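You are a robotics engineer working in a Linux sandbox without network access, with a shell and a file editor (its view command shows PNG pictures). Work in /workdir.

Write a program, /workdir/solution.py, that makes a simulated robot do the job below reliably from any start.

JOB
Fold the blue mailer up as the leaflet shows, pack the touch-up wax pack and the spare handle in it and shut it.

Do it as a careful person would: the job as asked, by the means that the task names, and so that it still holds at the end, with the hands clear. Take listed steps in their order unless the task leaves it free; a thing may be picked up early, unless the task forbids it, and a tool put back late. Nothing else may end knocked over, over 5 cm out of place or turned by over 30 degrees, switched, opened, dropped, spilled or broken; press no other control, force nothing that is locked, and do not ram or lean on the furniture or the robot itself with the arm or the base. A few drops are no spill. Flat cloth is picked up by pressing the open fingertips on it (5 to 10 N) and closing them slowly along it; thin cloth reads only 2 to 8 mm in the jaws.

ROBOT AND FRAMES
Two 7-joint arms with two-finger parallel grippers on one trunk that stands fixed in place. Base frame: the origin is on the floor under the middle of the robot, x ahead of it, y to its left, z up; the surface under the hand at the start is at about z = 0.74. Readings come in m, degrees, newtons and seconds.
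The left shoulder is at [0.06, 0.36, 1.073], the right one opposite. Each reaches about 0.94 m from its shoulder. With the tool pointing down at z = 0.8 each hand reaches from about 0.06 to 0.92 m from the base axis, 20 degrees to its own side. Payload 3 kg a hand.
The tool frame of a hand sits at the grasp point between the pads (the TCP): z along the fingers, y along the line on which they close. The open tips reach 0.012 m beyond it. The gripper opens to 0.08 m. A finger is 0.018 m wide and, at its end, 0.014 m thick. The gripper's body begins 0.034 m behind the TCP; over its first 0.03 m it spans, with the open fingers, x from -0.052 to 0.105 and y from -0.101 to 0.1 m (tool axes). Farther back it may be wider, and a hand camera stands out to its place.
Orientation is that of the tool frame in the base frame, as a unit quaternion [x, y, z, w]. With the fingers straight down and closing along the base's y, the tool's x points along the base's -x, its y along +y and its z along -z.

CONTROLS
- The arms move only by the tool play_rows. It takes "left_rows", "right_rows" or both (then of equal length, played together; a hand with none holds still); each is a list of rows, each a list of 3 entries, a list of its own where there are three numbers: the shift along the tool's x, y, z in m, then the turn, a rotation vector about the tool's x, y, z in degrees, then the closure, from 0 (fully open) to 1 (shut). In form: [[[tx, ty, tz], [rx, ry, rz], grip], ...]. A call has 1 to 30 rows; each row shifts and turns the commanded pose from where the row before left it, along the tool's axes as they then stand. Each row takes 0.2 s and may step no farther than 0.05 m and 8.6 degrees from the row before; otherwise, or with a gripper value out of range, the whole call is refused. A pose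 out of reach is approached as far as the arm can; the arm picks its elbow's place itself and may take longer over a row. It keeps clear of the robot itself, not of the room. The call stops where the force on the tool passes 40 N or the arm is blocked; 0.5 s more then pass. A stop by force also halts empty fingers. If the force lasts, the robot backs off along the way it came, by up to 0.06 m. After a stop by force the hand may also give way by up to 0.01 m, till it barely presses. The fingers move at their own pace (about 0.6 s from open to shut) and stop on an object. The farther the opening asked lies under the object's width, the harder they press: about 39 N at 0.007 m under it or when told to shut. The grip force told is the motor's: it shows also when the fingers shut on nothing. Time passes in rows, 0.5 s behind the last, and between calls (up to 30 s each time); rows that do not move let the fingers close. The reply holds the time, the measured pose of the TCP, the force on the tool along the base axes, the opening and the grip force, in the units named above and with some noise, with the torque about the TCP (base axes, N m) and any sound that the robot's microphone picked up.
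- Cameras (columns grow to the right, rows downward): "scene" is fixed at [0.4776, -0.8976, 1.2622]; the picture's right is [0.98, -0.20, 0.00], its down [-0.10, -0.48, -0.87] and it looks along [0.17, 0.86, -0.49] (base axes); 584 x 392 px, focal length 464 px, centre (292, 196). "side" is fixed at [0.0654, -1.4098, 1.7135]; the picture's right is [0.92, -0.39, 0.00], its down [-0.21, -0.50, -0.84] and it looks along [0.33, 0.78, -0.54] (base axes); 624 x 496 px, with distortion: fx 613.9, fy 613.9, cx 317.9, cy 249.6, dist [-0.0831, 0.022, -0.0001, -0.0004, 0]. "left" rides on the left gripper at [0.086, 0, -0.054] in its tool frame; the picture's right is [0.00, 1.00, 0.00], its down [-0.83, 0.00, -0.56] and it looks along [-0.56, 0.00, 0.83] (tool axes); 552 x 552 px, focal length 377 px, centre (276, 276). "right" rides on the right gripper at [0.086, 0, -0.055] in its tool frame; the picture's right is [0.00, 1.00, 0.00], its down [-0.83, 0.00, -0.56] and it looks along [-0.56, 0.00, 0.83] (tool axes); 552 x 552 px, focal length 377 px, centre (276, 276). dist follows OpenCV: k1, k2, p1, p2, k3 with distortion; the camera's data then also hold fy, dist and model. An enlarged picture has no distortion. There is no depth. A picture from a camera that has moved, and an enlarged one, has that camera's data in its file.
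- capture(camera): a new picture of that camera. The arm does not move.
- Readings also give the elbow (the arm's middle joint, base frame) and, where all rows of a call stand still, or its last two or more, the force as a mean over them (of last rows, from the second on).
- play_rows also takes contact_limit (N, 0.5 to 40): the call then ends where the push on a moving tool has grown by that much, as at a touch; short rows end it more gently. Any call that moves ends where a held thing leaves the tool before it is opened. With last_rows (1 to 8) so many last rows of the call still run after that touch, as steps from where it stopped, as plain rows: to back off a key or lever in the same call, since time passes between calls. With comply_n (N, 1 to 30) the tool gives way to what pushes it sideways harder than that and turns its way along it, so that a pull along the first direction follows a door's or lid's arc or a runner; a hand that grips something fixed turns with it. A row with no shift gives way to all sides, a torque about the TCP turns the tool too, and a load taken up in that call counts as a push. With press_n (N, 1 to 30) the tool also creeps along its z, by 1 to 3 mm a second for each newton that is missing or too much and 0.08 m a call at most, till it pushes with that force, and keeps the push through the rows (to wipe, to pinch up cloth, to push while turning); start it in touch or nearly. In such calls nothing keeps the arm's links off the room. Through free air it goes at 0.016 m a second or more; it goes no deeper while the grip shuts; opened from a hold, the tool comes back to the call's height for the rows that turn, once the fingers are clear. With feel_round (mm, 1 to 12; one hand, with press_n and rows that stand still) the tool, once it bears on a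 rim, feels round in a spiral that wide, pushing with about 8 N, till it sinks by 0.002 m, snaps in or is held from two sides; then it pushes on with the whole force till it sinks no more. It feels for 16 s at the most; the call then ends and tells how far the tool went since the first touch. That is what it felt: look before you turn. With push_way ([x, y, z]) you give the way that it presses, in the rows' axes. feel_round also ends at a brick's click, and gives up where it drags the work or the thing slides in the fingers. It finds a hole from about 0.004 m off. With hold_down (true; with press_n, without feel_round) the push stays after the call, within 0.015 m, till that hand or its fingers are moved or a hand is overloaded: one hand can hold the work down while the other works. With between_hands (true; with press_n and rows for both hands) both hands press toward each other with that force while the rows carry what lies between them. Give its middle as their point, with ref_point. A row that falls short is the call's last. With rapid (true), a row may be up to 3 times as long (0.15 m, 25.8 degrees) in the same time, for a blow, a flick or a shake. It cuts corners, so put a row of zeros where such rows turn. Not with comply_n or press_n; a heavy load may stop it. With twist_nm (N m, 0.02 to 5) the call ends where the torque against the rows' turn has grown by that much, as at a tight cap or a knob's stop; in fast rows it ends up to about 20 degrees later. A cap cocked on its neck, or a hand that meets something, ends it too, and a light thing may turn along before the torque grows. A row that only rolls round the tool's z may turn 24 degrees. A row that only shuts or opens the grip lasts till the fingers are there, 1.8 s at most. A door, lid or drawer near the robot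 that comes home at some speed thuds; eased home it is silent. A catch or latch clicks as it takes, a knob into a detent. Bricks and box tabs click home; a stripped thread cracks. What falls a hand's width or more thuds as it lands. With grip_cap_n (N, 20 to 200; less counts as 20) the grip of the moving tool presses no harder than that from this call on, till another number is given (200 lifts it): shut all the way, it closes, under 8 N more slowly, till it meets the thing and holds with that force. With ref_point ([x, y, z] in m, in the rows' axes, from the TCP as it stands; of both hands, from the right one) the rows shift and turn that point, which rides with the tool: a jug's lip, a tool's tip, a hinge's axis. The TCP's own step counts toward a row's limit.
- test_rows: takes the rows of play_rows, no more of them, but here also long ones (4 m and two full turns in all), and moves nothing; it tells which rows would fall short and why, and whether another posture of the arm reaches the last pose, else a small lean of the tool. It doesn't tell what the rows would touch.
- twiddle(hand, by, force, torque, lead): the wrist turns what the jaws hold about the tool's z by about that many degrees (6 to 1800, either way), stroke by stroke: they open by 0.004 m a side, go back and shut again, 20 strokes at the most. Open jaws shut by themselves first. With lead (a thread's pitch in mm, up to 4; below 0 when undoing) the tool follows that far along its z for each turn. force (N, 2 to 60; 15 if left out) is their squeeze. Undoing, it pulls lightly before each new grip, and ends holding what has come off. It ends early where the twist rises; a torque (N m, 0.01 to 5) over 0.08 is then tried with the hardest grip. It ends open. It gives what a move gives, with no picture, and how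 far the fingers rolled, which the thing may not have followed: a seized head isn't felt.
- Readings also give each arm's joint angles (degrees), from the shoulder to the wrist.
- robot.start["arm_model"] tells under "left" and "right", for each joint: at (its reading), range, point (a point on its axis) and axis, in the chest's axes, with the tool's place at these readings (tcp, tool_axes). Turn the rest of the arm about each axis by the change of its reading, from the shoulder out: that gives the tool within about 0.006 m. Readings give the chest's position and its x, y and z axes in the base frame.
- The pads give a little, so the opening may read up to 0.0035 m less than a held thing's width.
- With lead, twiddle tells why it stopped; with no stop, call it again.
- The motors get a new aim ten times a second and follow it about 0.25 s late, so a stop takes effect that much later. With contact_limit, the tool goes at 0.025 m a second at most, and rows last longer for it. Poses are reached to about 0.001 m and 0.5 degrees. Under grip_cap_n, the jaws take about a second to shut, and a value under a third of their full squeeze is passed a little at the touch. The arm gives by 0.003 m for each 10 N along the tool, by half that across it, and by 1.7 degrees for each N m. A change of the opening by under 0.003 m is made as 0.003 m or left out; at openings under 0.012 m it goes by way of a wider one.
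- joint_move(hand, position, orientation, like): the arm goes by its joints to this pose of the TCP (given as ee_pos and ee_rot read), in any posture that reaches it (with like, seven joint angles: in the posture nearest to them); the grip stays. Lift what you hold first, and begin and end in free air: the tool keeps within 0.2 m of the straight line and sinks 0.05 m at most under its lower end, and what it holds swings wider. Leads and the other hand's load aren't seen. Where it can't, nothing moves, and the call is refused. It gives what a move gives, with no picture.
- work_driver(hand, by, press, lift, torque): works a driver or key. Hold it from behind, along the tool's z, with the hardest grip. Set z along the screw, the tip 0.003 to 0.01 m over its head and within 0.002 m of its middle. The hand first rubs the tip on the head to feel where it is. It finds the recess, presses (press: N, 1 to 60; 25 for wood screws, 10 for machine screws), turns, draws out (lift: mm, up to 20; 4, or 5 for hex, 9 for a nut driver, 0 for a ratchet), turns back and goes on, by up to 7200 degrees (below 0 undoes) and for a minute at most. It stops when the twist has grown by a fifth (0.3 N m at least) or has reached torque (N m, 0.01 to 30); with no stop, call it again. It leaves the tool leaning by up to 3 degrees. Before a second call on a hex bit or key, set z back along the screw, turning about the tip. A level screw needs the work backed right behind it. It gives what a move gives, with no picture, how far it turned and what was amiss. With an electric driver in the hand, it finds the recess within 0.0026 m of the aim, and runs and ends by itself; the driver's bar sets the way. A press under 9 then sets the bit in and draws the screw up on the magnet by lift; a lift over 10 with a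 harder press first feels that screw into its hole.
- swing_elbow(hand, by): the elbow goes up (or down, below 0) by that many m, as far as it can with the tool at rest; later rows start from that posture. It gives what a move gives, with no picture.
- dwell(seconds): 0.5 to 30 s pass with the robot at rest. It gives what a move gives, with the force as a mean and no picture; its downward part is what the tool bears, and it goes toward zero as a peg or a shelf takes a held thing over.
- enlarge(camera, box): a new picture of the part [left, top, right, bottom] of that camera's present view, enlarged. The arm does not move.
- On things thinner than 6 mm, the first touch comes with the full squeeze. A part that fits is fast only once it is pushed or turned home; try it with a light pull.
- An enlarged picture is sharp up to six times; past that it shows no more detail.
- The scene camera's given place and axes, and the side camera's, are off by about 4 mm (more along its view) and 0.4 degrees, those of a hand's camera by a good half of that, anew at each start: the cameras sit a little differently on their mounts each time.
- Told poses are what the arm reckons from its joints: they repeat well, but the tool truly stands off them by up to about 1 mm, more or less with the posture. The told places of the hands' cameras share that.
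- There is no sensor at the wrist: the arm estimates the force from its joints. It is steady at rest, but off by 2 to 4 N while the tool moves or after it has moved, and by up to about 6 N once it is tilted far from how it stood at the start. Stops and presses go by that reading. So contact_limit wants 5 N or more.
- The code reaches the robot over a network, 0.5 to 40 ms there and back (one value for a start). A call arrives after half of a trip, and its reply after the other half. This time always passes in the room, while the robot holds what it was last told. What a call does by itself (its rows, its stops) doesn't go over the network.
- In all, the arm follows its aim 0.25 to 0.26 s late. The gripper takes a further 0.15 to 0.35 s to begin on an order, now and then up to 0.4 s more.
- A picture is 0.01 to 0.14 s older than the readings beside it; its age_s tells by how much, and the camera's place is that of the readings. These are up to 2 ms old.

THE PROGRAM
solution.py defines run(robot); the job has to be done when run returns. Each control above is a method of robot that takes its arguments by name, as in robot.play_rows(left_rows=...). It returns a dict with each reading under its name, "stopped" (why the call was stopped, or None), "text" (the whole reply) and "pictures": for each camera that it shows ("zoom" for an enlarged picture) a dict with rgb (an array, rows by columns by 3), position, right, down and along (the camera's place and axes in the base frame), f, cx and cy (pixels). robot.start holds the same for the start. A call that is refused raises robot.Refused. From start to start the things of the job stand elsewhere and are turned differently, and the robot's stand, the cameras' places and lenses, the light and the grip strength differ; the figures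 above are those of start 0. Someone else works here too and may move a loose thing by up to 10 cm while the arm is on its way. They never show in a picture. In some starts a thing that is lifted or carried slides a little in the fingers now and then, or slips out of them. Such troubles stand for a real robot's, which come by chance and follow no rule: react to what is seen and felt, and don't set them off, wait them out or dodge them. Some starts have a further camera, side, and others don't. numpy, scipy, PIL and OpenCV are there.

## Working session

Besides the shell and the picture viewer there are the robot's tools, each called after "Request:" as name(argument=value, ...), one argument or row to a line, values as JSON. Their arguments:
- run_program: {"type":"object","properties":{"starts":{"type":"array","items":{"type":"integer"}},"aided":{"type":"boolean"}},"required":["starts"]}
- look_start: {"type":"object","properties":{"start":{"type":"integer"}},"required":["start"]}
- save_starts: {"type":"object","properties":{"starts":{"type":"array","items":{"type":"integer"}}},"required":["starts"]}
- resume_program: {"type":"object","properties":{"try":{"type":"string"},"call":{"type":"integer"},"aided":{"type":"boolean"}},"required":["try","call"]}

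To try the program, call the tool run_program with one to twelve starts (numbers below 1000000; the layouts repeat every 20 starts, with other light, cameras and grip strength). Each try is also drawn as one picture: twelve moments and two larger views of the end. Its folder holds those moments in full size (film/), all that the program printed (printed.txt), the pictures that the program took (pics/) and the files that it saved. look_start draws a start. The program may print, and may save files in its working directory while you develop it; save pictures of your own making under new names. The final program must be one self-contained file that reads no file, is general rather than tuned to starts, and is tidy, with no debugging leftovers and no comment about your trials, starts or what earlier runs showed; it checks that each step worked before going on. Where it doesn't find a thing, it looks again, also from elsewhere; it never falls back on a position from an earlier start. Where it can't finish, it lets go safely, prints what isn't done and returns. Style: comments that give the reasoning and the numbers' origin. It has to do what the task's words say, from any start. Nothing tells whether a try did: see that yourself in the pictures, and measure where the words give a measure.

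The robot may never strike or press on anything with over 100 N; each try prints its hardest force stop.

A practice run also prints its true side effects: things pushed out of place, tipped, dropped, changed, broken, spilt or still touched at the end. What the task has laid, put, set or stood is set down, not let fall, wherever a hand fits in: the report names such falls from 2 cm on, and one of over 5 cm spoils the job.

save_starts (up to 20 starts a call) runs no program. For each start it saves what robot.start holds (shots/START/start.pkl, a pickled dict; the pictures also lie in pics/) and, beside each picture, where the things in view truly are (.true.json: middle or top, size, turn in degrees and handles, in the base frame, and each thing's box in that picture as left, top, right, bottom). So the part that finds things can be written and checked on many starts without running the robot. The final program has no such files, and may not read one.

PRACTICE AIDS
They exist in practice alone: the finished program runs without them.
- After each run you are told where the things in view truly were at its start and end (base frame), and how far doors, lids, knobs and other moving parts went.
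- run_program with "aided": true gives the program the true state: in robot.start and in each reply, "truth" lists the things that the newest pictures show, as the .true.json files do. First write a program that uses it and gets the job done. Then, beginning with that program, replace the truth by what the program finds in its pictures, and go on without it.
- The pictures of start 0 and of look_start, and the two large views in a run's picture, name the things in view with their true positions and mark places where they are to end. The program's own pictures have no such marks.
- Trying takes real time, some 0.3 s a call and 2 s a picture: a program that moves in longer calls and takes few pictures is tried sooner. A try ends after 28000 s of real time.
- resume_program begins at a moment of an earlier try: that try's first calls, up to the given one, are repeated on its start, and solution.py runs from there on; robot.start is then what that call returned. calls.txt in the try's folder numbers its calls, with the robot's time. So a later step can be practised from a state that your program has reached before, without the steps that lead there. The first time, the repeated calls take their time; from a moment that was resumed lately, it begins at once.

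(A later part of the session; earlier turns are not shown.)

```bash
cd /workdir && cat src/3_model.py src/4_vision.py src/5_table.py
```

```text
# ---------------------------------------------------------------------------------------------------- the mailer
# The mailer's frame lies under the middle of its base, y toward the lid and x along the front wall. The outlines are
# those of the flat blank, measured in top views. The card is 3 thick and creases about its mid-plane.

Panel = namedtuple('Panel', 'parent crease axis outline')


def mirrored(half):
    return half + [(-x, y) for x, y in half[::-1]]


def arc(x, y, radius, first, last):
    return [(x + radius * cos(a), y + radius * sin(a)) for a in steps(first, last, 23)]


def die_cut():
    """The panels by name, parents first; those that come in pairs are named (name, sign of x)."""
    panels = {
        'base': Panel(None, None, None, mirrored([(93.2, -54), (93.2, 54)])),
        'front': Panel('base', (0, -54), (-1, 0), mirrored(arc(0, -114.5, 10.5, 90, 0) + [(90, -114.5), (90, -54)])),
        'back': Panel('base', (0, 54), (1, 0), mirrored([(90, 54), (90, 115)])),
        'lid': Panel('back', (0, 115), (1, 0), mirrored([(82, 115), (82, 219.5)])),
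        'tuck': Panel('lid', (0, 219.5), (1, 0), mirrored([(77.3, 219.5)] + arc(55.3, 251.8, 22, 0, 90))),
    }
    wing_curve = [(82 + e, 117.5 + 0.016 * e * e) for e in (0, 13, 26, 39, 51.6)]
    for s in (1, -1):
        for name, parent, outline in (
                ('front ear', 'front', [(90, -112), (115, -111), (139.4, -97), (139.4, -61), (135, -57), (90, -57)]),
                ('back ear', 'back', [(90, 57), (135, 57), (139.4, 61), (139.4, 97), (115, 111), (90, 112)]),
                ('wing', 'lid', wing_curve + [(133.6, 194), (82, 212)]),
                ('outer', 'base', [(93.2, -55.3), (154.4, -55.3), (154.4, 55.3), (93.2, 55.3)]),
                ('top', ('outer', s), [(154.4, -50.5), (161.1, -50.5), (161.1, 50.5), (154.4, 50.5)]),
                ('inner', ('top', s), [(161.1, -50.5), (219.3, -48), (219.3, 48), (161.1, 50.5)])):
            panels[name, s] = Panel(parent, (s * outline[0][0], 0), (0, -s), [(s * x, y) for x, y in outline[::s]])
    return panels


PANELS = die_cut()
NAMES = list(PANELS)


def folded(angles):
    """For each panel the (R, t) that takes a point of the flat blank's mid-plane to its place in the mailer's frame."""
    places = {'base': (np.eye(3), vec(0, 0, 1.5))}
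    for name in NAMES[1:]:
        parent, crease, axis, _ = PANELS[name]
        R, t = places[parent]
        turn = (rx if axis[0] else ry)(sum(axis) * angles.get(name, 0))
        places[name] = R @ turn, t + R @ (vec(*crease, 0) - turn @ vec(*crease, 0))
    return places


class Blank:
    """Tables over the flat blank: which panel lies where, and points along every panel's outline."""

    def __init__(self):
        self.labels = np.full((1200, 1200), -1, np.int16)           # two cells to the mm, the origin in the middle
        rows = []
        for i, name in enumerate(NAMES):
            corners = np.array(PANELS[name].outline)
            cv2.fillPoly(self.labels, [np.round((corners * 2 + 600) * 16).astype(np.int32)], i, shift=4)
            for a, b in zip(corners, np.roll(corners, -1, 0)):      # the outlines run anticlockwise
                length = np.hypot(*(b - a))
                n = int(round(length / 5))
                rows += [(i, *(a + (b - a) * (k + 0.5) / n), 0, (b - a)[1] / length, (a - b)[0] / length, 0)
                         for k in range(n)]
        rows = np.array(rows)
        self.panel, self.point, self.outward = rows[:, 0].astype(int), rows[:, 1:4], rows[:, 4:]
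        self.cut = self.label(self.point + self.outward) < 0        # a cut edge, not a crease

    def label(self, points):
        cells = np.clip(np.round(points[:, :2] * 2 + 600), 0, 1199).astype(int)
        return self.labels[cells[:, 1], cells[:, 0]]

    def covered(self, places, eye, points, in_front):
        """Which of the rays from eye through the points meet a panel (in_front: 3 mm or more before the point)."""
        hit = np.zeros(len(points), bool)
        limit = 1 - 3 / np.linalg.norm(points - eye, axis=1) if in_front else np.inf
        for i, name in enumerate(NAMES):
            R, t = places[name]
            start, rays = (eye - t) @ R, (points - eye) @ R
            part = -start[2] / np.where(rays[:, 2] == 0, 1e-9, rays[:, 2])
            hit |= (part > 0) & (part < limit) & (self.label(start + part[:, None] * rays) == i)
        return hit


BLANK = Blank()


class Mailer:
    """Where the mailer is and how far each crease is folded."""

    def __init__(self, frame, angles):
        self.frame, self.angles = frame, dict(angles)

    def bent(self, angles):
        return Mailer(self.frame, {**self.angles, **angles})

    def points(self, which, flat):
        """Points given on the flat blank, with the numbers of their panels, in the base frame."""
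        places = folded(self.angles)
        R, t = (np.array([places[name][k] for name in NAMES])[which] for k in (0, 1))
        return self.frame.out(np.einsum('nij,nj->ni', R, flat) + t)


# ---------------------------------------------------------------------------------------------------- pictures

def block(x, y, z):
    return np.array([(a, b, c) for a in x for b in y for c in z], float)


def arm_blocks(reading, h):
    """Convex lumps (base frame) that cover an arm from the fingertips to the elbow, a few mm larger than it."""
    p, R = 1000 * vec(*reading[h + '_ee_pos']), Rotation.from_quat(reading[h + '_ee_rot']).as_matrix()
    g = 500 * reading[h + '_width']
    finger = np.vstack([block((-12, 12), (g - 2, g + 17), (15,)), block((-12, 12), (g - 2, g + 29), (-18, -36))])
    lumps = [finger, finger * (1, -1, 1), block((-32, 32), (-106, 106), (-31, -108)),
             block((-56, -28), (-21, 21), (-40, -86)), block((-65, 65), (-92, 65), (-105, -290)),
             np.vstack([block((72, 112), (-17, 17), (-44, -86)), block((25,), (-9, 9), (-82, -102))])]
    ends = vec(0, 0, -240) @ R.T + p, 1000 * vec(*reading[h + '_elbow'])
    return [lump @ R.T + p for lump in lumps] + [np.vstack([block(*[(-75, 75)] * 3) + end for end in ends])]


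class View:
    """A picture of a hand's camera. error is how far the camera sits off its told place: mm and mrad in its own axes."""

    def __init__(self, h, reading, error):
        picture = reading['pictures'][h]
        self.hand, self.f = h, picture['f']
        self.centre = vec(picture['cx'], picture['cy']) - 0.5       # in array indices
        self.told = 1000 * vec(*picture['position']), np.array([picture[k] for k in ('right', 'down', 'along')])
        self.set_error(error)
        self.rgb = cv2.GaussianBlur(picture['rgb'].astype(np.float32), (0, 0), 0.8)
        red, blue = self.rgb[..., 0], self.rgb[..., 2]
        self.contrast = blue - red
        # Under any of the casts the card reads 0.2 or more, and wood, floor and robot 0.05 or less.
        self.blue = (self.contrast > 0.125 * (blue + red + 12)).astype(np.float32)
        self.open = np.zeros(red.shape, np.uint8)                   # 1 where the robot doesn't hide the scene
        self.open[4:-4, 4:-4] = 1
        for lump in arm_blocks(reading, h)[:2] + arm_blocks(reading, OTHER[h]):
            lump = (lump - self.eye) @ self.axes.T
            if lump[:, 2].max() > 20:
                pixels = self.f * lump[:, :2] / np.maximum(lump[:, 2:], 20) + self.centre
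                cv2.fillConvexPoly(self.open, cv2.convexHull(pixels.astype(np.int32)), 0)

    def set_error(self, error):
        eye, axes = self.told
        self.eye, self.axes = eye + error[:3] @ axes, Rotation.from_rotvec(error[3:] / 1000).as_matrix() @ axes

    def project(self, points):
        d = (points - self.eye) @ self.axes.T
        return self.f * d[..., :2] / np.maximum(d[..., 2:], 1) + self.centre

    def ray(self, pixels):
        d = (pixels - self.centre) / self.f
        return d @ self.axes[:2] + self.axes[2]

    def on_level(self, pixels, z):
        d = self.ray(pixels)
        return self.eye + d * (z - self.eye[2]) / np.minimum(d[..., 2:], -1e-3)

    def shows(self, pixels):
        return sample(self.open, pixels, cv2.INTER_NEAREST) > 0


def sample(image, pixels, how=cv2.INTER_LINEAR):
    """The image's values at a list or a table of pixels; 0 outside it."""
    if pixels.size == 0:
        return np.zeros(pixels.shape[:-1] + image.shape[2:], image.dtype)
    table = pixels.reshape(len(pixels), -1, 2).astype(np.float32)
    return cv2.remap(image, table, None, how).reshape(pixels.shape[:-1] + image.shape[2:])


# ---------------------------------------------------------------------------------------------------- fitting the mailer

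Edges = namedtuple('Edges', 'panel flat pixel normal outline')


def visible_edges(mailer, view):
    """The outline points at which this view should show blue ending: against the background (outline is true),
    or against the brown cut edge of the card itself. normal is the picture's direction away from the blue."""
    places = folded(mailer.angles)
    eye = (view.eye - mailer.frame.c) @ mailer.frame.R
    seen_from = np.array([(eye - places[name][1]) @ places[name][0] for name in NAMES])[BLANK.panel]
    face = np.sign(seen_from[:, 2:]) * vec(0, 0, 1.5)
    flat, along = BLANK.point + face, np.cross(vec(0, 0, 1), BLANK.outward)
    here, ahead, inside, behind = np.split(mailer.points(
        np.tile(BLANK.panel, 4), np.vstack([flat, flat + along, flat - 2 * BLANK.outward, flat - 2 * face])), 4)
    pixel = view.project(here)
    normal = (view.project(ahead) - pixel) @ np.array([[0, 1], [-1, 0]])
    normal /= np.linalg.norm(normal, axis=1, keepdims=True) + 1e-9
    normal *= np.sign(((pixel - view.project(inside)) * normal).sum(1, keepdims=True))
    brown = BLANK.cut & (((view.project(behind) - pixel) * normal).sum(1) > 2)
    hidden = BLANK.covered(places, eye, (inside - mailer.frame.c) @ mailer.frame.R, True)
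    outline = ~BLANK.covered(places, eye, eye + view.ray(pixel + 4 * normal) @ mailer.frame.R, False)
    use = ~hidden & (outline | brown) & view.shows(pixel)
    return Edges(BLANK.panel[use], flat[use], pixel[use], normal[use], outline[use])


def edge_offsets(view, edges, span):
    """How many pixels along its normal each point lies from the nearest end of blue; nan if none is within span."""
    ticks = np.arange(-span - 3, span + 4)
    pixels = edges.pixel[:, None] + ticks[:, None] * edges.normal[:, None]
    blue, contrast = sample(view.blue, pixels) > 0.5, sample(view.contrast, pixels)
    ends = blue[:, 2:-3] & ~blue[:, 3:-2] & view.shows(pixels)[:, 5:]
    k = np.where(ends, abs(ticks[2:-3] + 0.5), np.inf).argmin(1)
    # To a fraction of a pixel: blur mixes the two colours linearly, so the blue shares across the edge add up to its place.
    across = np.take_along_axis(contrast, k[:, None] + np.arange(6), 1)
    low = across[:, 3:].min(1, keepdims=True)
    share = np.clip((across[:, 1:5] - low) / np.maximum(across[:, :1] - low, 1), 0, 1)
    return np.where(ends.any(1), ticks[k] + 0.5 + np.minimum.accumulate(share, 1).sum(1), np.nan)


def matches(mailer, views, tolerance=2.0):
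    """For all visible edge points: their panel, whether they are outline, and how well (0 to 1) the pictures bear them out."""
    parts = []
    for view in views:
        edges = visible_edges(mailer, view)
        offsets = np.nan_to_num(edge_offsets(view, edges, int(2.5 * tolerance)), nan=99)
        parts.append((edges.panel, edges.outline, np.exp(-0.5 * (offsets / tolerance) ** 2)))
    return [np.concatenate(column) for column in zip(*parts)]


def agreement(mailer, views):
    """The share of the model's outline that the pictures show."""
    _, outline, match = matches(mailer, views)
    return match[outline].sum() / max(outline.sum(), 40)


def refine(mailer, views, spread, errors=None, spans=(20, 12, 8, 5, 4, 3, 3)):
    """Robust Gauss-Newton on the edge points for the frame and for the creases in spread (name: how far it may be off).
    With errors (hand: camera error) the cameras are calibrated along; the mounts are good to 2.3 mm and 4 mrad."""
    creases, hands = list(spread), list(errors or ())
    first = np.concatenate([mailer.frame.c[:2], [mailer.frame.yaw], [mailer.angles.get(n, 0) for n in creases]]
                           + [np.zeros(6) for _ in hands])
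    sigma = np.concatenate([[40, 40, 15], [spread[n] for n in creases]] + [[2.3] * 3 + [4] * 3 for _ in hands])
    x, cameras = first.copy(), 3 + len(creases)

    def apply(x):
        for view in views if hands else ():
            view.set_error(x[cameras + 6 * hands.index(view.hand):][:6])
        return Mailer(Frame(*x[:3]), {**mailer.angles, **dict(zip(creases, x[3:]))})

    for span in spans:
        edges = [visible_edges(apply(x), view) for view in views]
        offsets = np.concatenate([edge_offsets(view, e, span) for view, e in zip(views, edges)])

        def moved(x):
            model = apply(x)
            return np.concatenate([((view.project(model.points(e.panel, e.flat)) - e.pixel) * e.normal).sum(1)
                                   for view, e in zip(views, edges)])

        J = np.array([moved(x + 0.1 * unit) / 0.1 for unit in np.eye(len(x))]).T
        # Neighbouring points err together, so each counts as if it were good to 2 pixels only.
        weight = np.nan_to_num(0.25 / (1 + (3 * offsets / span) ** 2) ** 2)
        x += np.linalg.solve(J.T @ (weight[:, None] * J) + np.diag(sigma ** -2.0),
                             J.T @ (weight * np.nan_to_num(offsets)) + (first - x) / sigma ** 2)
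    for i, h in enumerate(hands):
        errors[h] = x[cameras + 6 * i:][:6]
    return apply(x)


def best_angle(mailer, views, name, angles):
    """Try one crease at each of the angles: an edge point that is borne out counts for it, one that is not against it."""
    scores = [(matches(mailer.bent({name: a}), views, 2.5)[2] - 0.35).sum() for a in angles]
    return mailer.bent({name: angles[int(np.argmax(scores))]})


def best_place(mailer, views, shifts, turns):
    """Coarse search over shifts in x and y and over turns: blue must lie just inside the outline and not just outside."""
    grid = np.array([(x, y, 0) for x in shifts for y in shifts])
    scores = np.zeros((len(turns), len(grid)))
    margin = max(4, 0.7 * (shifts[1] - shifts[0]))
    for view in views:
        image = cv2.GaussianBlur((2 * view.blue - 1) * view.open, (0, 0), 2)
        for i, turn in enumerate(turns):
            model = Mailer(Frame(*mailer.frame.c[:2], mailer.frame.yaw + turn), mailer.angles)
            edges = Edges(*(column[::2] for column in visible_edges(model, view)))
            edges = Edges(*(column[edges.outline] for column in edges))
            points = model.points(edges.panel, edges.flat)
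            out = edges.normal @ view.axes[:2] * margin
            for sign in (1, -1):
                scores[i] += sign * sample(image, view.project(grid[:, None] + points - sign * out)).sum(1)
    i, k = np.unravel_index(scores.argmax(), scores.shape)
    return Mailer(Frame(*(mailer.frame.c + grid[k])[:2], mailer.frame.yaw + turns[i]), mailer.angles)


# ---------------------------------------------------------------------------------------------------- table and items

CELL = 3.0                                                          # side of a cell of the maps of the table
MAP = np.stack(np.meshgrid(np.arange(330, 1050, CELL), np.arange(-750, 750, CELL), indexing='ij'), -1)


def cells(points):
    """(column, row) in the maps of points on the table."""
    return (np.asarray(points)[..., 1::-1] - MAP[0, 0, ::-1]) / CELL


def top_view(views, images, z):
    """The mean of one image for each view, laid on the level z over the table; nan where no view shows the cell."""
    points = np.dstack([MAP, np.full(MAP.shape[:2], TABLE + z)])
    shown = [view.shows(view.project(points)) for view in views]
    total = sum(sample(image, view.project(points)) * s for view, image, s in zip(views, images, shown))
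    return np.where(sum(shown) > 0, total / np.maximum(sum(shown), 1), np.nan).astype(np.float32)


def warm(view):
    """1 on wood and the handle: they are a good deal redder than blue, unlike floor, paper and card."""
    red, blue = view.rgb[..., 0], view.rgb[..., 2]
    return (red - blue > 0.135 * (red + blue + 12)).astype(np.float32)


def tints(view):
    """How much redder (log of red over green) and how much greyer (blue over red) each pixel is than the wood near it.
    Ratios are the same in light and shadow, and the comparison takes out the camera's cast."""
    log = np.log(view.rgb + 8)
    ratios = np.dstack([log[..., 0] - log[..., 1], log[..., 2] - log[..., 0]])
    wood = (warm(view) * view.open)[..., None] + 1e-6
    for _ in range(2):
        near = cv2.blur(ratios * wood, (91, 91)) / cv2.blur(wood, (91, 91))[..., None]
        wood = wood * (abs(ratios - near) < (0.08, 0.15)).all(2, keepdims=True) + 1e-6
    return np.moveaxis(ratios - near, 2, 0)


def find_blank(views):
    """The flat blank: the largest blue patch on the table gives a first place, the search over all turns the rest."""
    blue = (top_view(views, [view.blue for view in views], 3) > 0.5).astype(np.uint8)
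    count, _, stats, middles = cv2.connectedComponentsWithStats(blue)
    if count < 2:
        raise Trouble('no blue card is in view')
    column, row = middles[1 + stats[1:, cv2.CC_STAT_AREA].argmax()]
    guess = Mailer(Frame(*MAP[int(row), int(column)], 0), {})
    return refine(best_place(guess, views, steps(-105, 105, 15), steps(0, 354, 6)), views, {})


def find_table(views):
    """x of the table's near edge, which runs across the robot's front, and the map of the bare or card-covered top."""
    wood = top_view(views, [warm(view) for view in views], 0)
    # Across the edge the floor turns into wood in every column at once; the legs and the card spoil only some columns.
    band = wood[:, abs(MAP[0, :, 1]) < 450]
    rise = np.nan_to_num(band[4:] - band[:-4]).mean(1)
    rows = np.flatnonzero(MAP[2:-2, 0, 0] < 700)
    k = rows[rise[rows].argmax()]
    if rise[k] < 0.25:
        raise Trouble("the table's edge is not in view")
    near = slice(max(k - 4, 0), k + 5)
    edge = np.average(MAP[2:-2, 0, 0][near], weights=np.maximum(rise[near], 0) ** 2)
    card = top_view(views, [view.blue for view in views], 3)
    return edge, (wood + card > 0.6) & (MAP[..., 0] > edge)


def strap(line, thickness):
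    """A bent strip as four-cornered pieces."""
    line = np.array(line, float)
    along = np.diff(line, axis=0)
    side = along[:, ::-1] * (-1, 1) / np.linalg.norm(along, axis=1, keepdims=True) * thickness / 2
    return [np.array([a - s, b - s, b + s, a + s]) for a, b, s in zip(line, line[1:], side)]


# Both items are 18 high, with x along their length. grip is the y at which the jaws close on `width`, and `opening` what
# they open to before; a fit counts from `overlap` on, which for a thin thing is less. The handle lies on its side:
# a 4.5 mm strap, its feet toward +y and its bow toward -y.
Item = namedtuple('Item', 'name pieces grip width opening overlap')
WAX = Item('wax pack', strap([(-45, 0), (45, 0)], 36), 0, 36, 54, 0.85)
HANDLE = Item('handle', strap(mirrored([(62.5, 14.3), (41.5, 14.3), (34, 1), (25, -6.7), (13, -12.2), (4, -14.2)]), 4.5),
              -14.2, 4.5, 26, 0.68)


def item_image(item, view, mailer):
    """From -1 to 1: how much each pixel has the item's colour. The wax pack is white and navy, the handle copper."""
    red, grey = tints(view)
    image = np.clip((red - 0.075) / 0.05 if item is HANDLE else (grey - 0.15) / 0.08, -1, 1).astype(np.float32)
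    card = np.zeros(image.shape, np.uint8)
    for i, name in enumerate(NAMES):
        outline = np.pad(PANELS[name].outline, ((0, 0), (0, 1)))
        cv2.fillPoly(card, [view.project(mailer.points([i] * len(outline), outline)).astype(np.int32)], 1)
    # The card is greyer than wood as well, and so is the blur along its edge.
    image[cv2.dilate(card * (view.blue > 0), np.ones((7, 7), np.uint8)) > 0] = -0.3
    return image * view.open


def silhouette(item, frame, view, corner, shape, floor):
    """The item as this view would show it, drawn into a window of the picture whose top left pixel is corner."""
    image = np.zeros((2 * shape[0], 2 * shape[1]), np.uint8)
    for piece in item.pieces:
        solid = np.vstack([np.pad(piece, ((0, 0), (0, 1)), constant_values=z) for z in (floor, floor + 18)])
        pixels = (view.project(frame.out(solid)) - corner) * 2 + 0.5
        cv2.fillConvexPoly(image, cv2.convexHull(np.round(pixels * 8).astype(np.int32)), 255, shift=3)
    return cv2.resize(image, shape[::-1], interpolation=cv2.INTER_AREA) / 255


def fit_item(item, guess, views, images, floor=0):
    """Shift and turn the item till it covers most of its colour. Returns its frame and the overlap (0 to 1) of the two."""
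    windows = []
    for view, image in zip(views, images):
        pixels = view.project(guess.out(block((-85, 85), (-45, 45), (floor, floor + 18))))
        (left, top), (right, bottom) = np.clip([pixels.min(0), pixels.max(0)], 0, image.shape[::-1]).astype(int)
        if view.shows(view.project(guess.out([(0, 0, 9)])))[0]:
            windows.append((view, vec(left, top), image[top:bottom, left:right]))
    if not windows:
        return guess, 0

    def drawn(x):
        return [(silhouette(item, Frame(*x), view, corner, part.shape, floor), part) for view, corner, part in windows]

    x = vec(*guess.c[:2], guess.yaw)
    x = minimize(lambda x: -sum((shape * part).sum() for shape, part in drawn(x)), x, method='Nelder-Mead',
                 options={'initial_simplex': x + np.vstack([np.zeros(3), 4 * np.eye(3)]), 'xatol': 0.2, 'fatol': 5}).x
    both = either = 0
    for shape, part in drawn(x):
        inside, around = (shape > 0.5) & (part != 0), cv2.dilate(shape, np.ones((13, 13), np.uint8)) > 0.5
        both, either = both + (inside & (part > 0)).sum(), either + (inside | (around & (part > 0))).sum()
    return Frame(*x), both / max(either, 1)


def find_item(item, views, mailer, area):
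    """The item's frame, or None: slide its footprint over the part `area` of the map, then fit it in the pictures."""
    images = [item_image(item, view, mailer) for view in views]
    colour = np.nan_to_num(top_view(views, images, 11), nan=-0.5)
    found = []
    for yaw in range(0, 360 if item is HANDLE else 180, 10):
        foot = np.zeros((61, 61), np.uint8)
        for piece in item.pieces:
            cv2.fillConvexPoly(foot, np.round((piece @ rz(yaw)[1::-1, :2].T / CELL + 30) * 8).astype(np.int32), 1, shift=3)
        ring = cv2.dilate(foot, np.ones((11, 11), np.uint8)) - cv2.dilate(foot, np.ones((5, 5), np.uint8))
        score = np.where(area, cv2.filter2D(colour, -1, foot / foot.sum() - ring / ring.sum()), -9)
        found.append((score.max(), yaw, MAP.reshape(-1, 2)[score.argmax()]))
    _, yaw, place = max(found, key=lambda f: f[0])
    frame, overlap = fit_item(item, Frame(*place, yaw), views, images)
    return frame if overlap > item.overlap else None
```

```bash
cd /workdir && cat src/6_poses.py src/8_run.py
```

```text
# ---------------------------------------------------------------------------------------------------- hand poses
# M is the mailer's frame and s the sign of x on the side that a hand works from. Once the box faces the robot,
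# s = 1 is the right hand's side. Hands lean sideways wherever they can: a lean toward the shoulder straightens the wrist.

HAND_AT = {1: 'right', -1: 'left'}


def outward(s):
    return 90 - 90 * s


def lookout(h, target, az, slant, distance):
    """The open hand with its camera at the bearing az from the target (mirrored for the right hand), looking down at it
    slant degrees off the vertical. The target is 27 degrees off the tool's z: mid-picture, clear of the fingers."""
    az *= SIDE[h]
    R = hand(az, slant - 27, az)
    eye = target + distance * vec(sin(slant) * cos(az), sin(slant) * sin(az), cos(slant))
    return Pose(eye - R @ vec(86, 0, -54), R, 80)


def touch(at, normal, R, half_width=14):
    """The TCP that puts the leading corner of the shut fingertips on the point `at` of a face with that normal."""
    lead = np.clip(-6 * normal @ R, -1, 1)
    return at + 1.5 * normal - R @ vec(9 * lead[0], half_width * lead[1], 12)


def in_frame(M, axes, origin, tcp, R, g):
    return M.pose(origin + axes @ tcp, axes @ R, g, (0, 0, 0))


# The cage: two shut hands stand in opposite inside corners of the flat blank, which then follows them exactly.
CAGES = [((-s * 139.4, -55.3), back) for s in (1, -1) for back in ((s * 139.4, 55.3), (s * 77.3, 219.5))]


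def cage_pose(M, corner, az, gap, z):
    half = vec(9, 14) if az % 180 == 0 else vec(14, 9)
    return M.pose((*(corner + np.sign(corner) * (half + gap)), z), hand(az), 0)


def plan_cage(start, goal):
    """Corners for the two hands and the farthest frame on the way to goal that they can take the blank to, or None.
    The hands must stay in reach, and within 52 degrees of side by side, or the arms get in each other's way."""
    for part in (1, 0.75, 0.5, 0.35, 0.2):
        options = []
        for left, right in CAGES + [pair[::-1] for pair in CAGES]:
            strain = 0
            for k in (0, 0.5, 1):
                l, r = start.toward(goal, part * k).out([(*left, 0), (*right, 0)])
                strain = max(strain, abs(wrap(bearing(l - r) - 90)) / 52,
                             (reach('left', l) - 600) / 160, (reach('right', r) - 600) / 160)
            options.append((strain, left, right))
        strain, left, right = min(options)
        if strain < 1:
            return {'left': left, 'right': right}, start.toward(goal, part)
    return None


def ramp(M, sy, x, angle, radius, lean):
    """Shut fingertips on the outer face of the front (sy = -1) or back wall at that angle, radius from its crease."""
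    R, normal = hand(-90 * sy, lean, 90 * sy), vec(0, sy * sin(angle), -cos(angle))
    at = vec(x, sy * (54 + radius * cos(angle)), 1.5 + radius * sin(angle)) + 1.5 * normal
    return M.pose(at, R, 0, (9 * np.clip(-8 * normal @ R[:, 0], -1, 1), 0, 12))


def wall_frame(sy, angle):
    """Axes and origin of the front or back wall; when it stands upright, the axes are the mailer's own."""
    return rx(sy * (angle - 90)), vec(0, sy * 54, 1.5)


def clamp_pose(M, x, lean, angle, z=47, g=None):
    """The jaws astride the front wall, in line with it, so that shutting them doesn't tip the box."""
    out = outward(np.sign(x))
    return in_frame(M, *wall_frame(-1, angle), vec(x, 0, z), hand(out, lean, out), g)


def front_ear_pose(M, s, wall, angle, z=41):
    """Upright fingers on the outer face of a front ear; the card bears on their flare, which is 16 wide there."""
    R = hand(-90, 6, outward(s))
    at = vec(s * 90, 0, z) + np.interp(angle, (0, 90), (22, 27)) * vec(s * cos(angle), sin(angle), 0)
    return in_frame(M, *wall_frame(-1, wall), touch(at, vec(s * sin(angle), -cos(angle), 0), R, 16), R, 0)


def back_ear_pose(M, s, wall, angle):
    """The rear finger of a part-open hand sweeps a back ear from the side, under the wing. With the jaws open
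    the camera stays in front of the wing; they shut as the ear goes round, to fit between it and the front ear."""
    def by_angle(angles, values):
        return np.interp(angle, angles, values)

    out = outward(s)
    axes, origin = wall_frame(1, wall + by_angle((-10, 20, 70, 110), (0, 5, 5, 0)))
    g = by_angle((-40, 0, 70, 110), (78, 36, 36, 0))
    R = rx(4) @ hand(out + 180, by_angle((70, 120), (62, 58)), out)
    at = (vec(s * 90, 0, by_angle((60, 120), (44, 31))) + 1.5 * vec(s * sin(angle), cos(angle), 0)
          + by_angle((50, 110), (38, 27)) * vec(s * cos(angle), -sin(angle), 0))
    corner = vec(9, np.sign(R[1, 1]) * (g / 2 + by_angle((80, 100), (0, 14))), 12)
    return in_frame(M, axes, origin, at - R @ corner, R, g)


def side_face(s, outer, rolled, along):
    """A point on the outer face of a side strip, `along` the inner wall, and the normal there.
    outer is the outer wall's angle and rolled that of the two creases of the wall's top together."""
    def way(a):
        return vec(s * cos(a), 0, sin(a))

    normal = way(outer + rolled - 90)
    return (vec(s * 93.2, 0, 1.5) + 61.2 * way(outer) + 6.7 * way(outer + rolled / 2) + along * way(outer + rolled)
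            + 1.5 * normal), normal


def side_ramp(M, s, outer, along, lean):
    R = hand(outward(s) + 180, lean, outward(s))
    at, normal = side_face(s, outer, 0, along)
    return M.pose(at + vec(0, -8, 0), R, 0, (9 * np.clip(-8 * normal @ R[:, 0], -1, 1), 0, 12))


def side_roll(M, s, outer, rolled, along, lean, g=None):
    """The inner fingertip on the inner wall; without g, the jaws are so wide that the other one backs the outer wall."""
    at, normal = side_face(s, outer, rolled, along)
    across = vec(-s * cos(lean), 0, sin(lean))
    if g is None:
        g = (95.2 + 20 * max(0, -sin(lean)) - s * at[0]) / cos(lean)
    at = at - across * (g / 2 + 7 - 7 * np.clip(5 * normal @ across, -1, 1))
    return M.pose(at + vec(0, -4, 0), hand(-90, lean, outward(s)), g)


def roll_path(M, s):
    """Stand the strip up and roll its inner wall over and down. Toward the end the hand leans inward, which lifts
    the inner fingertip: it then pushes the wall sideways instead of jamming the tabs on the floor."""
    at = np.interp
    return ([side_roll(M, s, a, 0, at(a, (30, 90), (48, 42)), 40, at(a, (40, 90), (0, 44))) for a in range(28, 89, 4)]
            + [side_roll(M, s, 90, b, at(b, (0, 90), (42, 38)), at(b, (0, 90), (40, 28)), at(b, (0, 60), (44, 52)))
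               for b in range(0, 90, 6)]
            + [side_roll(M, s, 90, b, at(b, (90, 156), (38, 42)), at(b, (90, 150), (28, -12))) for b in range(90, 157, 3)])


def pinch_pose(M, s, g, lean, z):
    """The jaws round both walls of a side, which are 9.7 thick together."""
    across = vec(-s * cos(lean), 0, sin(lean))
    return M.pose(vec(s * (95.2 - 20 * sin(lean)), -4, z) + across * max(g, 9.7) / 2, hand(-90, lean, outward(s)), g)


def lid_frame(back, lid):
    """Axes (x, outward, along the lid) and the origin on the lid's crease."""
    axes, origin = wall_frame(1, back)
    return axes @ rx(lid), origin + axes @ vec(0, 0, 61)


def wing_pose(M, s, back, lid, angle):
    """Shut fingers from the side on a wing's outer face. The push tilts back wall and lid forward by 3 and 5 degrees."""
    def by_angle(angles, values):
        return np.interp(angle, angles, values)

    R = rz(-s * by_angle((0, 60, 150), (5, 15, 8))) @ hand(outward(s) + 180, 68, outward(s))
    at = vec(s * 82, 0, by_angle((60, 110), (40, 50))) + by_angle((60, 120), (33, 31)) * vec(s * cos(angle), -sin(angle), 0)
    frame = lid_frame(back + by_angle((0, 20, 70, 110), (0, 3, 3, -1)), lid + by_angle((0, 20, 70, 110), (1, 3, 3, -1)))
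    return in_frame(M, *frame, touch(at, vec(s * sin(angle), cos(angle), 0), R), R, 0)


def tuck_pose(M, s, back, lid, height=42, g=None):
    """The jaws astride the tuck flap, which stands upright whatever the lid's angle."""
    axes, origin = lid_frame(back, lid)
    return M.pose(origin + axes @ vec(s * 35, 0, 104.5) + vec(0, 0, height), hand(outward(s), 25, outward(s)), g, (0, 0, 0))


def wall_top_pose(M, s, z):
    """Both fingertips end-on on the outer edge of a side wall's top, leaning out so that lid and wing pass the hand."""
    return M.pose((s * 94.7, 4, z), hand(outward(s), 39, outward(s)), 66, (-3, 0, 12))


def on_lid(lid, short, off=1.5):
    """(y, z) of the point `short` before the lid's far crease and `off` outside its mid-plane, the back wall upright."""
    return vec(55, 62.5) + (104.5 - short) * vec(-sin(lid), cos(lid)) + off * vec(cos(lid), sin(lid))


def lid_push_pose(M, s, lid, off=0):
    """Shut fingers from the side on the lid's outer face. A push on the tuck flap would only fold that."""
    R = hand(outward(s) + 180, 62, outward(s))
    return M.pose(touch(vec(s * 64, *on_lid(lid, 22, off)), vec(0, cos(lid), sin(lid)), R), R, 0, (0, 0, 0))


def astride_pose(M, s, rear, lean, g):
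    """The rear fingertip's inner corner at rear = (y, z), the wrist leaning toward the front."""
    return M.pose((-s * 10, *(rear - g / 2 * vec(cos(lean), sin(lean)))), hand(outward(s), lean, -90), g)


def vee_pose(M, s, lid, tuck, short, along):
    """One fingertip on the lid and one on the tuck flap. Both creases spring against them, so both angles are set."""
    rear, a = on_lid(lid, short), lid + tuck
    across = rear - (on_lid(lid, 0, 0) + along * vec(-sin(a), cos(a)) + 1.5 * vec(cos(a), sin(a)))
    return astride_pose(M, s, rear, bearing(across), np.hypot(*across))


def grasp_axes(h, at, azimuths):
    """Tool axes for taking a thing at `at` with the camera at one of the azimuths: upright, or leaning as little as the
    reach asks, and rather along the thing than across it, which would tilt the pads. None if it is out of reach."""
    options = []
    for az in azimuths:
        turn = (SIDE[h] * az + 75) % 360 - 75
        for along in range(-30, 31, 5):
            for across in (-10, -5, 0, 5, 10):
                R = rz(az) @ ry(along) @ rx(across) @ hand(0)
                if -45 < turn < 245 and reach(h, at - 190 * R[:, 2]) < 780:
                    options.append((abs(along) + 3 * abs(across) + abs(turn - 120) / 40, len(options), R))
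    return min(options)[2] if options else None


def run(robot):
    job = Job(robot)
    plan = list(job.plan())
    for done, step in enumerate(plan):
        try:
            job.attempt(*step)
        except (Trouble, robot.Refused):
            print('Not done: ' + ', '.join(what for what, *_ in plan[done:]))
            return
    print('The mailer is folded, packed and shut.')
```

```bash
cd /workdir && sed -n 1,340p src/7_job.py
```

```text
# ---------------------------------------------------------------------------------------------------- the job

class Job:
    def __init__(self, robot):
        self.robot, self.arms = robot, Arms(robot)
        self.errors = {h: np.zeros(6) for h in SIDE}    # of the hand cameras
        self.mailer = self.edge = self.top = None
        self.places = {}                                # item's name: its frame on the table
        self.holder = None                              # the hand that holds the mailer
        self.clamped = None                             # (x, lean, angle) of its hold, if that is on the front wall
        self.near = -1                                  # sign of x on the blank's side toward the robot

    # ------------------------------------------------------------------------------------------------ looking

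    def travel(self, h, pose):
        """Up to a height that clears the upright lid (225) and over to a pose, through free air."""
        arms = self.arms
        height = max(pose.p[2], TABLE + 265)
        if arms.error(h, pose)[0] < 40 and pose.p[2] == height:
            return arms.approach(h, pose)
        arms.approach(h, arms.raised(h, 265), pose._replace(p=vec(*pose.p[:2], height)), pose)

    def shoot(self, h):
        reply = self.arms.note(self.robot.capture(camera=h))
        return View(h, {**self.arms.reading, **reply}, self.errors[h])

    def views_from(self, poses):
        for h, pose in poses.items():
            if max(self.arms.error(h, pose)) > 8:
                self.travel(h, pose)
                self.arms.unwind(h)
        return [self.shoot(h) for h in poses]

    def lookouts(self, az=105, slant=42):
        flat = self.mailer.angles.get('back', 0) < 45
        target = self.mailer.frame.out((0, 50, 0) if flat else (0, 20, 50))
        return {h: lookout(h, target, az, slant, 500 if flat else 400) for h in SIDE if h != self.holder}

    def track(self, views, scans, search):
        """Fit the mailer from where it last was. scans gives the angles to try for creases that have just been worked."""
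        mailer = best_place(self.mailer, views, steps(-130, 130, 13), steps(-42, 42, 6)) if search else self.mailer
        spread = {name: 4 for name, angle in mailer.angles.items() if angle}
        mailer = refine(mailer, views, {**spread, **dict.fromkeys(scans, 15)}, spans=(20, 12, 8, 5))
        for name, angles in scans.items():
            mailer = best_angle(mailer, views, name, angles)
        return refine(mailer, views, {**spread, **dict.fromkeys(scans, 4)}, spans=(8, 5, 4, 3))

    def look(self, scans=None):
        """Measure the mailer with the hands that are free; if it isn't where it was, search wider and from elsewhere."""
        for az, slant in ((105, 42), (140, 35), (80, 30)):
            views = self.views_from(self.lookouts(az, slant))
            for search in (False, True):
                mailer = self.track(views, scans or {}, search)
                if agreement(mailer, views) > 0.62:
                    self.mailer = mailer
                    return mailer.frame
        raise Trouble('the mailer does not look as it should')

    def confirm(self, hands):
        """A last look from just above the mailer: someone may have moved it while the hands were on their way."""
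        views = [self.shoot(h) for h in hands]
        mailer = refine(self.mailer, views, {}, spans=(8, 5))
        if agreement(mailer, views) < 0.35 or mailer.frame.gap(self.mailer.frame) > 8:
            raise Trouble('the mailer has been moved')

    def table_views(self, x=500):
        """Each half of the table from 450 above, the cameras over its near edge."""
        return self.views_from({h: lookout(h, vec(x + 120, SIDE[h] * 340, TABLE), 180, 15, 466) for h in SIDE})

    def survey(self):
        """Find the blank, calibrate the cameras on it from bearings 120 degrees apart, and map the table."""
        views = self.table_views() + self.views_from({h: lookout(h, vec(630, 0, TABLE), 105, 42, 560) for h in SIDE})
        self.mailer = find_blank(views)
        views += self.views_from({h: lookout(h, self.mailer.frame.out((0, 50, 0)) * (0.5, 0.5, 1) + vec(300, 0, 0), 60, 42, 420)
                                  for h in SIDE})
        self.mailer = refine(self.mailer, views, {}, self.errors, (12, 8, 5, 4, 3, 3))
        if min(agreement(self.mailer, [view]) for view in views[2:]) < 0.7:
            raise Trouble('the pictures of the blank do not agree')
        self.edge, self.top = find_table(views)
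        self.near = -1 if abs(self.mailer.frame.yaw) < 90 else 1
        self.spot_items(views, (WAX, HANDLE))

    def spot_items(self, views, items):
        area = (MAP[..., 0] > self.edge) & (cv2.blur(self.top.astype(np.float32), (41, 41)) > 0.4)
        for item in items:
            self.places[item.name] = find_item(item, views, self.mailer, area)

    def locate(self, item):
        """Where an item lies: where it was last seen, or else looked for over the whole table, from two places."""
        for x in (500, 580):
            if self.places[item.name] is None:
                self.spot_items(self.table_views(x) + self.views_from(self.lookouts()), [item])
        if self.places[item.name] is None:
            raise Trouble(f'the {item.name} is not to be seen')
        return self.places[item.name]

    # ------------------------------------------------------------------------------------------------ trying again

    def let_go(self):
        """Out of whatever the hands are in, the holder last: jaws open, back along the fingers, then up."""
        arms = self.arms
        for h in sorted(SIDE, key=lambda h: h == self.holder):
            p, R, g = arms.aim[h]
            if p[2] > TABLE + 260 or h == arms.carrying:
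                continue
            if arms.width(h) > g + 1.5:
                arms.grip(h, arms.width(h) + 14)
            for way in (-R[:, 2], vec(0, 0, 1)):
                try:
                    arms.move(h, Pose(arms.aim[h].p + 70 * way, R, None), step=8)
                    break
                except Trouble:
                    continue
            arms.approach(h, arms.raised(h, 265))
        self.holder = self.clamped = None

    def attempt(self, what, step, *args, tries=3):
        """Each step looks, works, looks again and raises Trouble if it hasn't got there; it then gets another go."""
        for _ in range(tries):
            try:
                return step(*args)
            except Trouble as trouble:
                print(f'{what}: {trouble}')
                self.let_go()
        raise Trouble(what)

    def fold_done(self, name, least, expected):
        """Measure a crease that has just been worked."""
        self.mailer = self.mailer.bent({name: expected})
        self.look({name: steps(-30, 126, 3)})
        if self.mailer.angles[name] < least:
            raise Trouble(f'it stands at {self.mailer.angles[name]:.0f} degrees only')

    # ------------------------------------------------------------------------------------------------ the items

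    def pick(self, item, side_on):
        """Take an item from the table; returns the hand. side_on: with the camera on the side that packing needs."""
        arms = self.arms
        frame = self.locate(item)
        h = 'left' if frame.c[1] > 0 else 'right'
        self.places[item.name] = None
        for _ in range(4):
            at = frame.out((0, item.grip, 0))
            # To be packed, the handle's bow must point away from the robot while the camera points to the arm's side.
            R = grasp_axes(h, at, [frame.yaw + 90 - 90 * SIDE[h]] if side_on else [frame.yaw, frame.yaw + 180])
            if R is None:
                raise Trouble(f'the {item.name} is out of reach')
            # The fingertips take the top 8 mm only, so that the item hangs low enough when the hand is over the box.
            grasp = Pose(at + vec(0, 0, 10) - R @ vec(*TIP), R, item.opening)
            hover = grasp._replace(p=grasp.p - 70 * R[:, 2], g=80)
            self.travel(h, hover) if arms.error(h, hover)[0] > 60 else arms.approach(h, hover)
            seen = find_item(item, [self.shoot(h)], self.mailer, np.linalg.norm(MAP - at[:2], axis=2) < 140)
            if seen is None:
                raise Trouble(f'the {item.name} is not where it was')
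            if item is WAX and abs(wrap(seen.yaw - frame.yaw)) > 90:
                seen = Frame(*seen.c[:2], seen.yaw + 180)
            frame, gap = seen, seen.gap(frame)
            if gap < 4:
                break
        else:
            raise Trouble(f'the {item.name} does not lie still')
        arms.move(h, grasp._replace(p=grasp.p - 25 * R[:, 2]), step=12)
        arms.feel(h, grasp)
        arms.grip(h, 0)
        if abs(arms.width(h) - item.width) > 3.5:
            raise Trouble(f'the jaws missed the {item.name}')
        arms.carrying = h
        return h, frame

    def carry_item(self, h, item, *poses, **options):
        try:
            self.arms.move(h, *poses, **options)
        finally:
            if self.arms.width(h) < item.width / 2:
                self.arms.carrying = None
        if not self.arms.carrying:
            raise Trouble(f'the {item.name} slipped out')

    def put_down(self, h, item, pose):
        """Lower the item the last 15 mm by feel, and let go of it wherever that ends."""
        arms = self.arms
        try:
            arms.feel(h, pose)
        except Trouble:
            pass
        arms.carrying = None
        arms.grip(h, item.width + 8)
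        arms.move(h, Pose(arms.aim[h].p - 45 * pose.R[:, 2], pose.R, None), step=10)

    def clearance(self):
        """Map of how far each cell is from the room that the work needs: the strip in which the box is folded, with
        the low sweep of the leaning hands beside it, and the way of the flat blank to the table's edge."""
        x, y = MAP[..., 0] - self.edge, abs(MAP[..., 1])
        free = ~((y < 375) | ((x < 90) & (y < 470))).astype(bool)
        if not self.mailer.angles:
            for part in steps(0, 1, 0.05):
                points = cells(self.mailer.frame.toward(self.station('edge'), part).out(BLANK.point))
                column, row = np.clip(points, 0, np.array(free.shape[::-1]) - 1).astype(int).T
                free[row, column] = False
        return cv2.distanceTransform(free.astype(np.uint8), cv2.DIST_L2, 3) * CELL

    def park(self, item):
        """Set an item aside, lengthwise to the robot, unless it is out of the way and can be taken as packing needs."""
        frame, clearance = self.locate(item), self.clearance()
        h = 'left' if frame.c[1] > 0 else 'right'
        at = frame.out((0, item.grip, 0))
        R = grasp_axes(h, at, [frame.yaw + 90 - 90 * SIDE[h]] if item is HANDLE else [frame.yaw, frame.yaw + 180])
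        corners = frame.out(np.pad(np.vstack(item.pieces), ((0, 0), (0, 1))))
        if R is not None and R[2, 2] < -0.999 and sample(clearance, cells(corners)).min() > 12:
            return
        bare = self.top.copy()
        for other, place in self.places.items():
            if place is not None and other != item.name:
                bare &= np.linalg.norm(MAP - place.c[:2], axis=2) > 100
        bare |= (np.linalg.norm(MAP - frame.c[:2], axis=2) < 70) & (MAP[..., 0] > self.edge + 30)
        fits = cv2.erode((bare & (clearance > 15)).astype(np.uint8), np.ones((51, 15), np.uint8)) > 0
        fits &= (np.linalg.norm(MAP - shoulder(h), axis=2) < 730) & (MAP[..., 1] * SIDE[h] > 0)
        if not fits.any():
            raise Trouble(f'there is no room to set the {item.name} aside')
        # Nearest to where it lies, but rather inward than out toward the table's end.
        cost = np.linalg.norm(MAP - frame.c[:2], axis=2) + 2 * abs(MAP[..., 1])
        spot = MAP.reshape(-1, 2)[np.where(fits, cost, np.inf).argmin()]
        h, frame = self.pick(item, False)
        p, R, _ = self.arms.aim[h]
        turn = wrap(2 * -frame.yaw) / 2
        if not -45 < SIDE[h] * (attitude(h, R)[0] + turn) < 245:
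            turn -= 180 * np.sign(turn)
        goal = Frame(*spot, frame.yaw + turn)
        down = Pose(goal.c + rz(turn) @ (p - frame.c) + vec(0, 0, 1), rz(turn) @ R, None)
        # It travels 25 mm up: clear of the card and of the other item, and no harm is done if it slips.
        above = down._replace(p=down.p + vec(0, 0, 25))
        self.carry_item(h, item, Pose(p + vec(0, 0, 25), R, None), above, step=15)
        self.put_down(h, item, down)
        self.places[item.name] = goal

    # ------------------------------------------------------------------------------------------------ moving the mailer

    def station(self, name):
        """The three places of work. 'edge': the blank's long sides run along the table's edge, so that one end of the
        front wall and a corner of the tuck flap overhang it. 'inland': the near side strip is on the table far enough
        to be pressed on. 'square': the front wall faces the robot, and each hand has one side."""
        s = self.near
        if name == 'square':
            return Frame(np.clip(self.edge + 150, 600, 640), 0, -90)
        x, y, yaw = {'edge': (35, 60, 3), 'inland': (182, 100, 10)}[name]
        return Frame(self.edge + x, s * y, 90 + s * (90 - yaw))

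    def slide_blank(self, goal):
        """One stretch of the flat blank's way."""
        arms, M = self.arms, self.mailer.frame
        plan = plan_cage(M, goal)
        if plan is None:
            return self.drag_blank(goal)
        corners, goal = plan
        middle = M.toward(goal, 0.5).yaw
        az = {h: min((0, 90, 180, 270), key=lambda a: abs(wrap(middle + a - SIDE[h] * 120))) for h in SIDE}

        def poses(frame, gap, z):
            return {h: cage_pose(frame, corners[h], az[h], gap, z) for h in SIDE}

        arms.move_together(poses(M, 8, 280))
        arms.move_together(poses(M, 8, 70))
        for h in SIDE:
            arms.settle(h)
        self.confirm(SIDE)
        arms.move_together(poses(M, 8, 20), step=15)
        # The tips glide 0.8 over the table and 0.8 from the card's edges.
        arms.move_together(poses(M, 8, 0.8), step=5, contact_limit=10)
        arms.move_together(poses(M, 0.8, 0.8), step=3)
        count = int(np.ceil(max(abs(wrap(goal.yaw - M.yaw)) / 3, np.linalg.norm(goal.c - M.c) / 10)))
        way = [poses(M.toward(goal, k / count), 0.8, 0.8) for k in range(1, count + 1)]
        arms.play({h: [pose[h] for pose in way] for h in SIDE})
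        self.mailer.frame = goal
        arms.move_together(poses(goal, 6, 0.8), step=3)
        arms.move_together(poses(goal, 6, 265))

    def drag_blank(self, goal):
        """Where no pair of corners is in reach, fingertips pressed lightly on the blank draw it nearer by friction."""
        arms, M = self.arms, self.mailer.frame
        at = M.out((0, 45, 3))
        h = 'left' if at[1] > 0 else 'right'
        R = grasp_axes(h, at, [180])
        if R is None:
            raise Trouble('the blank is out of reach')
        way = (goal.c - M.c) * min(1, 90 / np.linalg.norm(goal.c - M.c))

        def pose_at(z):
            return Pose(touch(at + vec(0, 0, z - 1.5), vec(0, 0, 1), R), R, 0)

        self.travel(h, pose_at(25))
        arms.press(h, pose_at, 7)
        arms.move(h, arms.aim[h]._replace(p=arms.aim[h].p + way), step=5)
        self.mailer.frame = Frame(*(M.c + 0.7 * way)[:2], M.yaw)
        arms.move(h, arms.raised(h, 100))

    def clamp(self, x, lean, upright=True):
        """Hold the box by its front wall at x; upright: stand the wall up at 88 degrees, as the side walls need it."""
        arms, M, angle = self.arms, self.mailer.frame, self.mailer.angles['front']
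        h = HAND_AT[np.sign(x)]
        self.travel(h, clamp_pose(M, x, lean, angle, 110, 40))
        self.confirm([h])
        arms.move(h, clamp_pose(M, x, lean, angle, 85))
        arms.feel(h, clamp_pose(M, x, lean, angle))
        self.holder = h
        arms.grip(h, 0)
        if not 1 < arms.width(h) < 6:
            raise Trouble('the jaws missed the front wall')
        if upright:
            angle = 88
            arms.move(h, clamp_pose(M, x, lean, angle), turn=4)
        self.mailer, self.clamped = self.mailer.bent({'front': angle}), (x, lean, angle)

    def release(self):
        arms, h = self.arms, self.holder
        if self.clamped:
            arms.grip(h, 40)
            arms.move(h, clamp_pose(self.mailer.frame, *self.clamped, 150), step=20)
        elif h:
            arms.move(h, arms.raised(h, 150), step=20)
        self.holder = self.clamped = None

    def hold_wall(self, x, lean):
        """Make sure that the front wall is clamped at x, and measure the box as it is held."""
        if not self.clamped or self.clamped[0] != x:
            self.release()
            self.look({'front': steps(60, 96, 3)})
            self.clamp(x, lean)
        return self.look()

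    def bring(self, name):
        """Take the mailer to a station: caged while it is flat, and by the front wall once that stands."""
        goal = self.station(name)
        for _ in range(6):
            M = self.look()
            if M.gap(goal) < 9:
                return M
            if self.mailer.angles.get('front', 0) < 45:
                self.slide_blank(goal)
                continue
            self.clamp(-35 * self.near, 0, upright=False)
```

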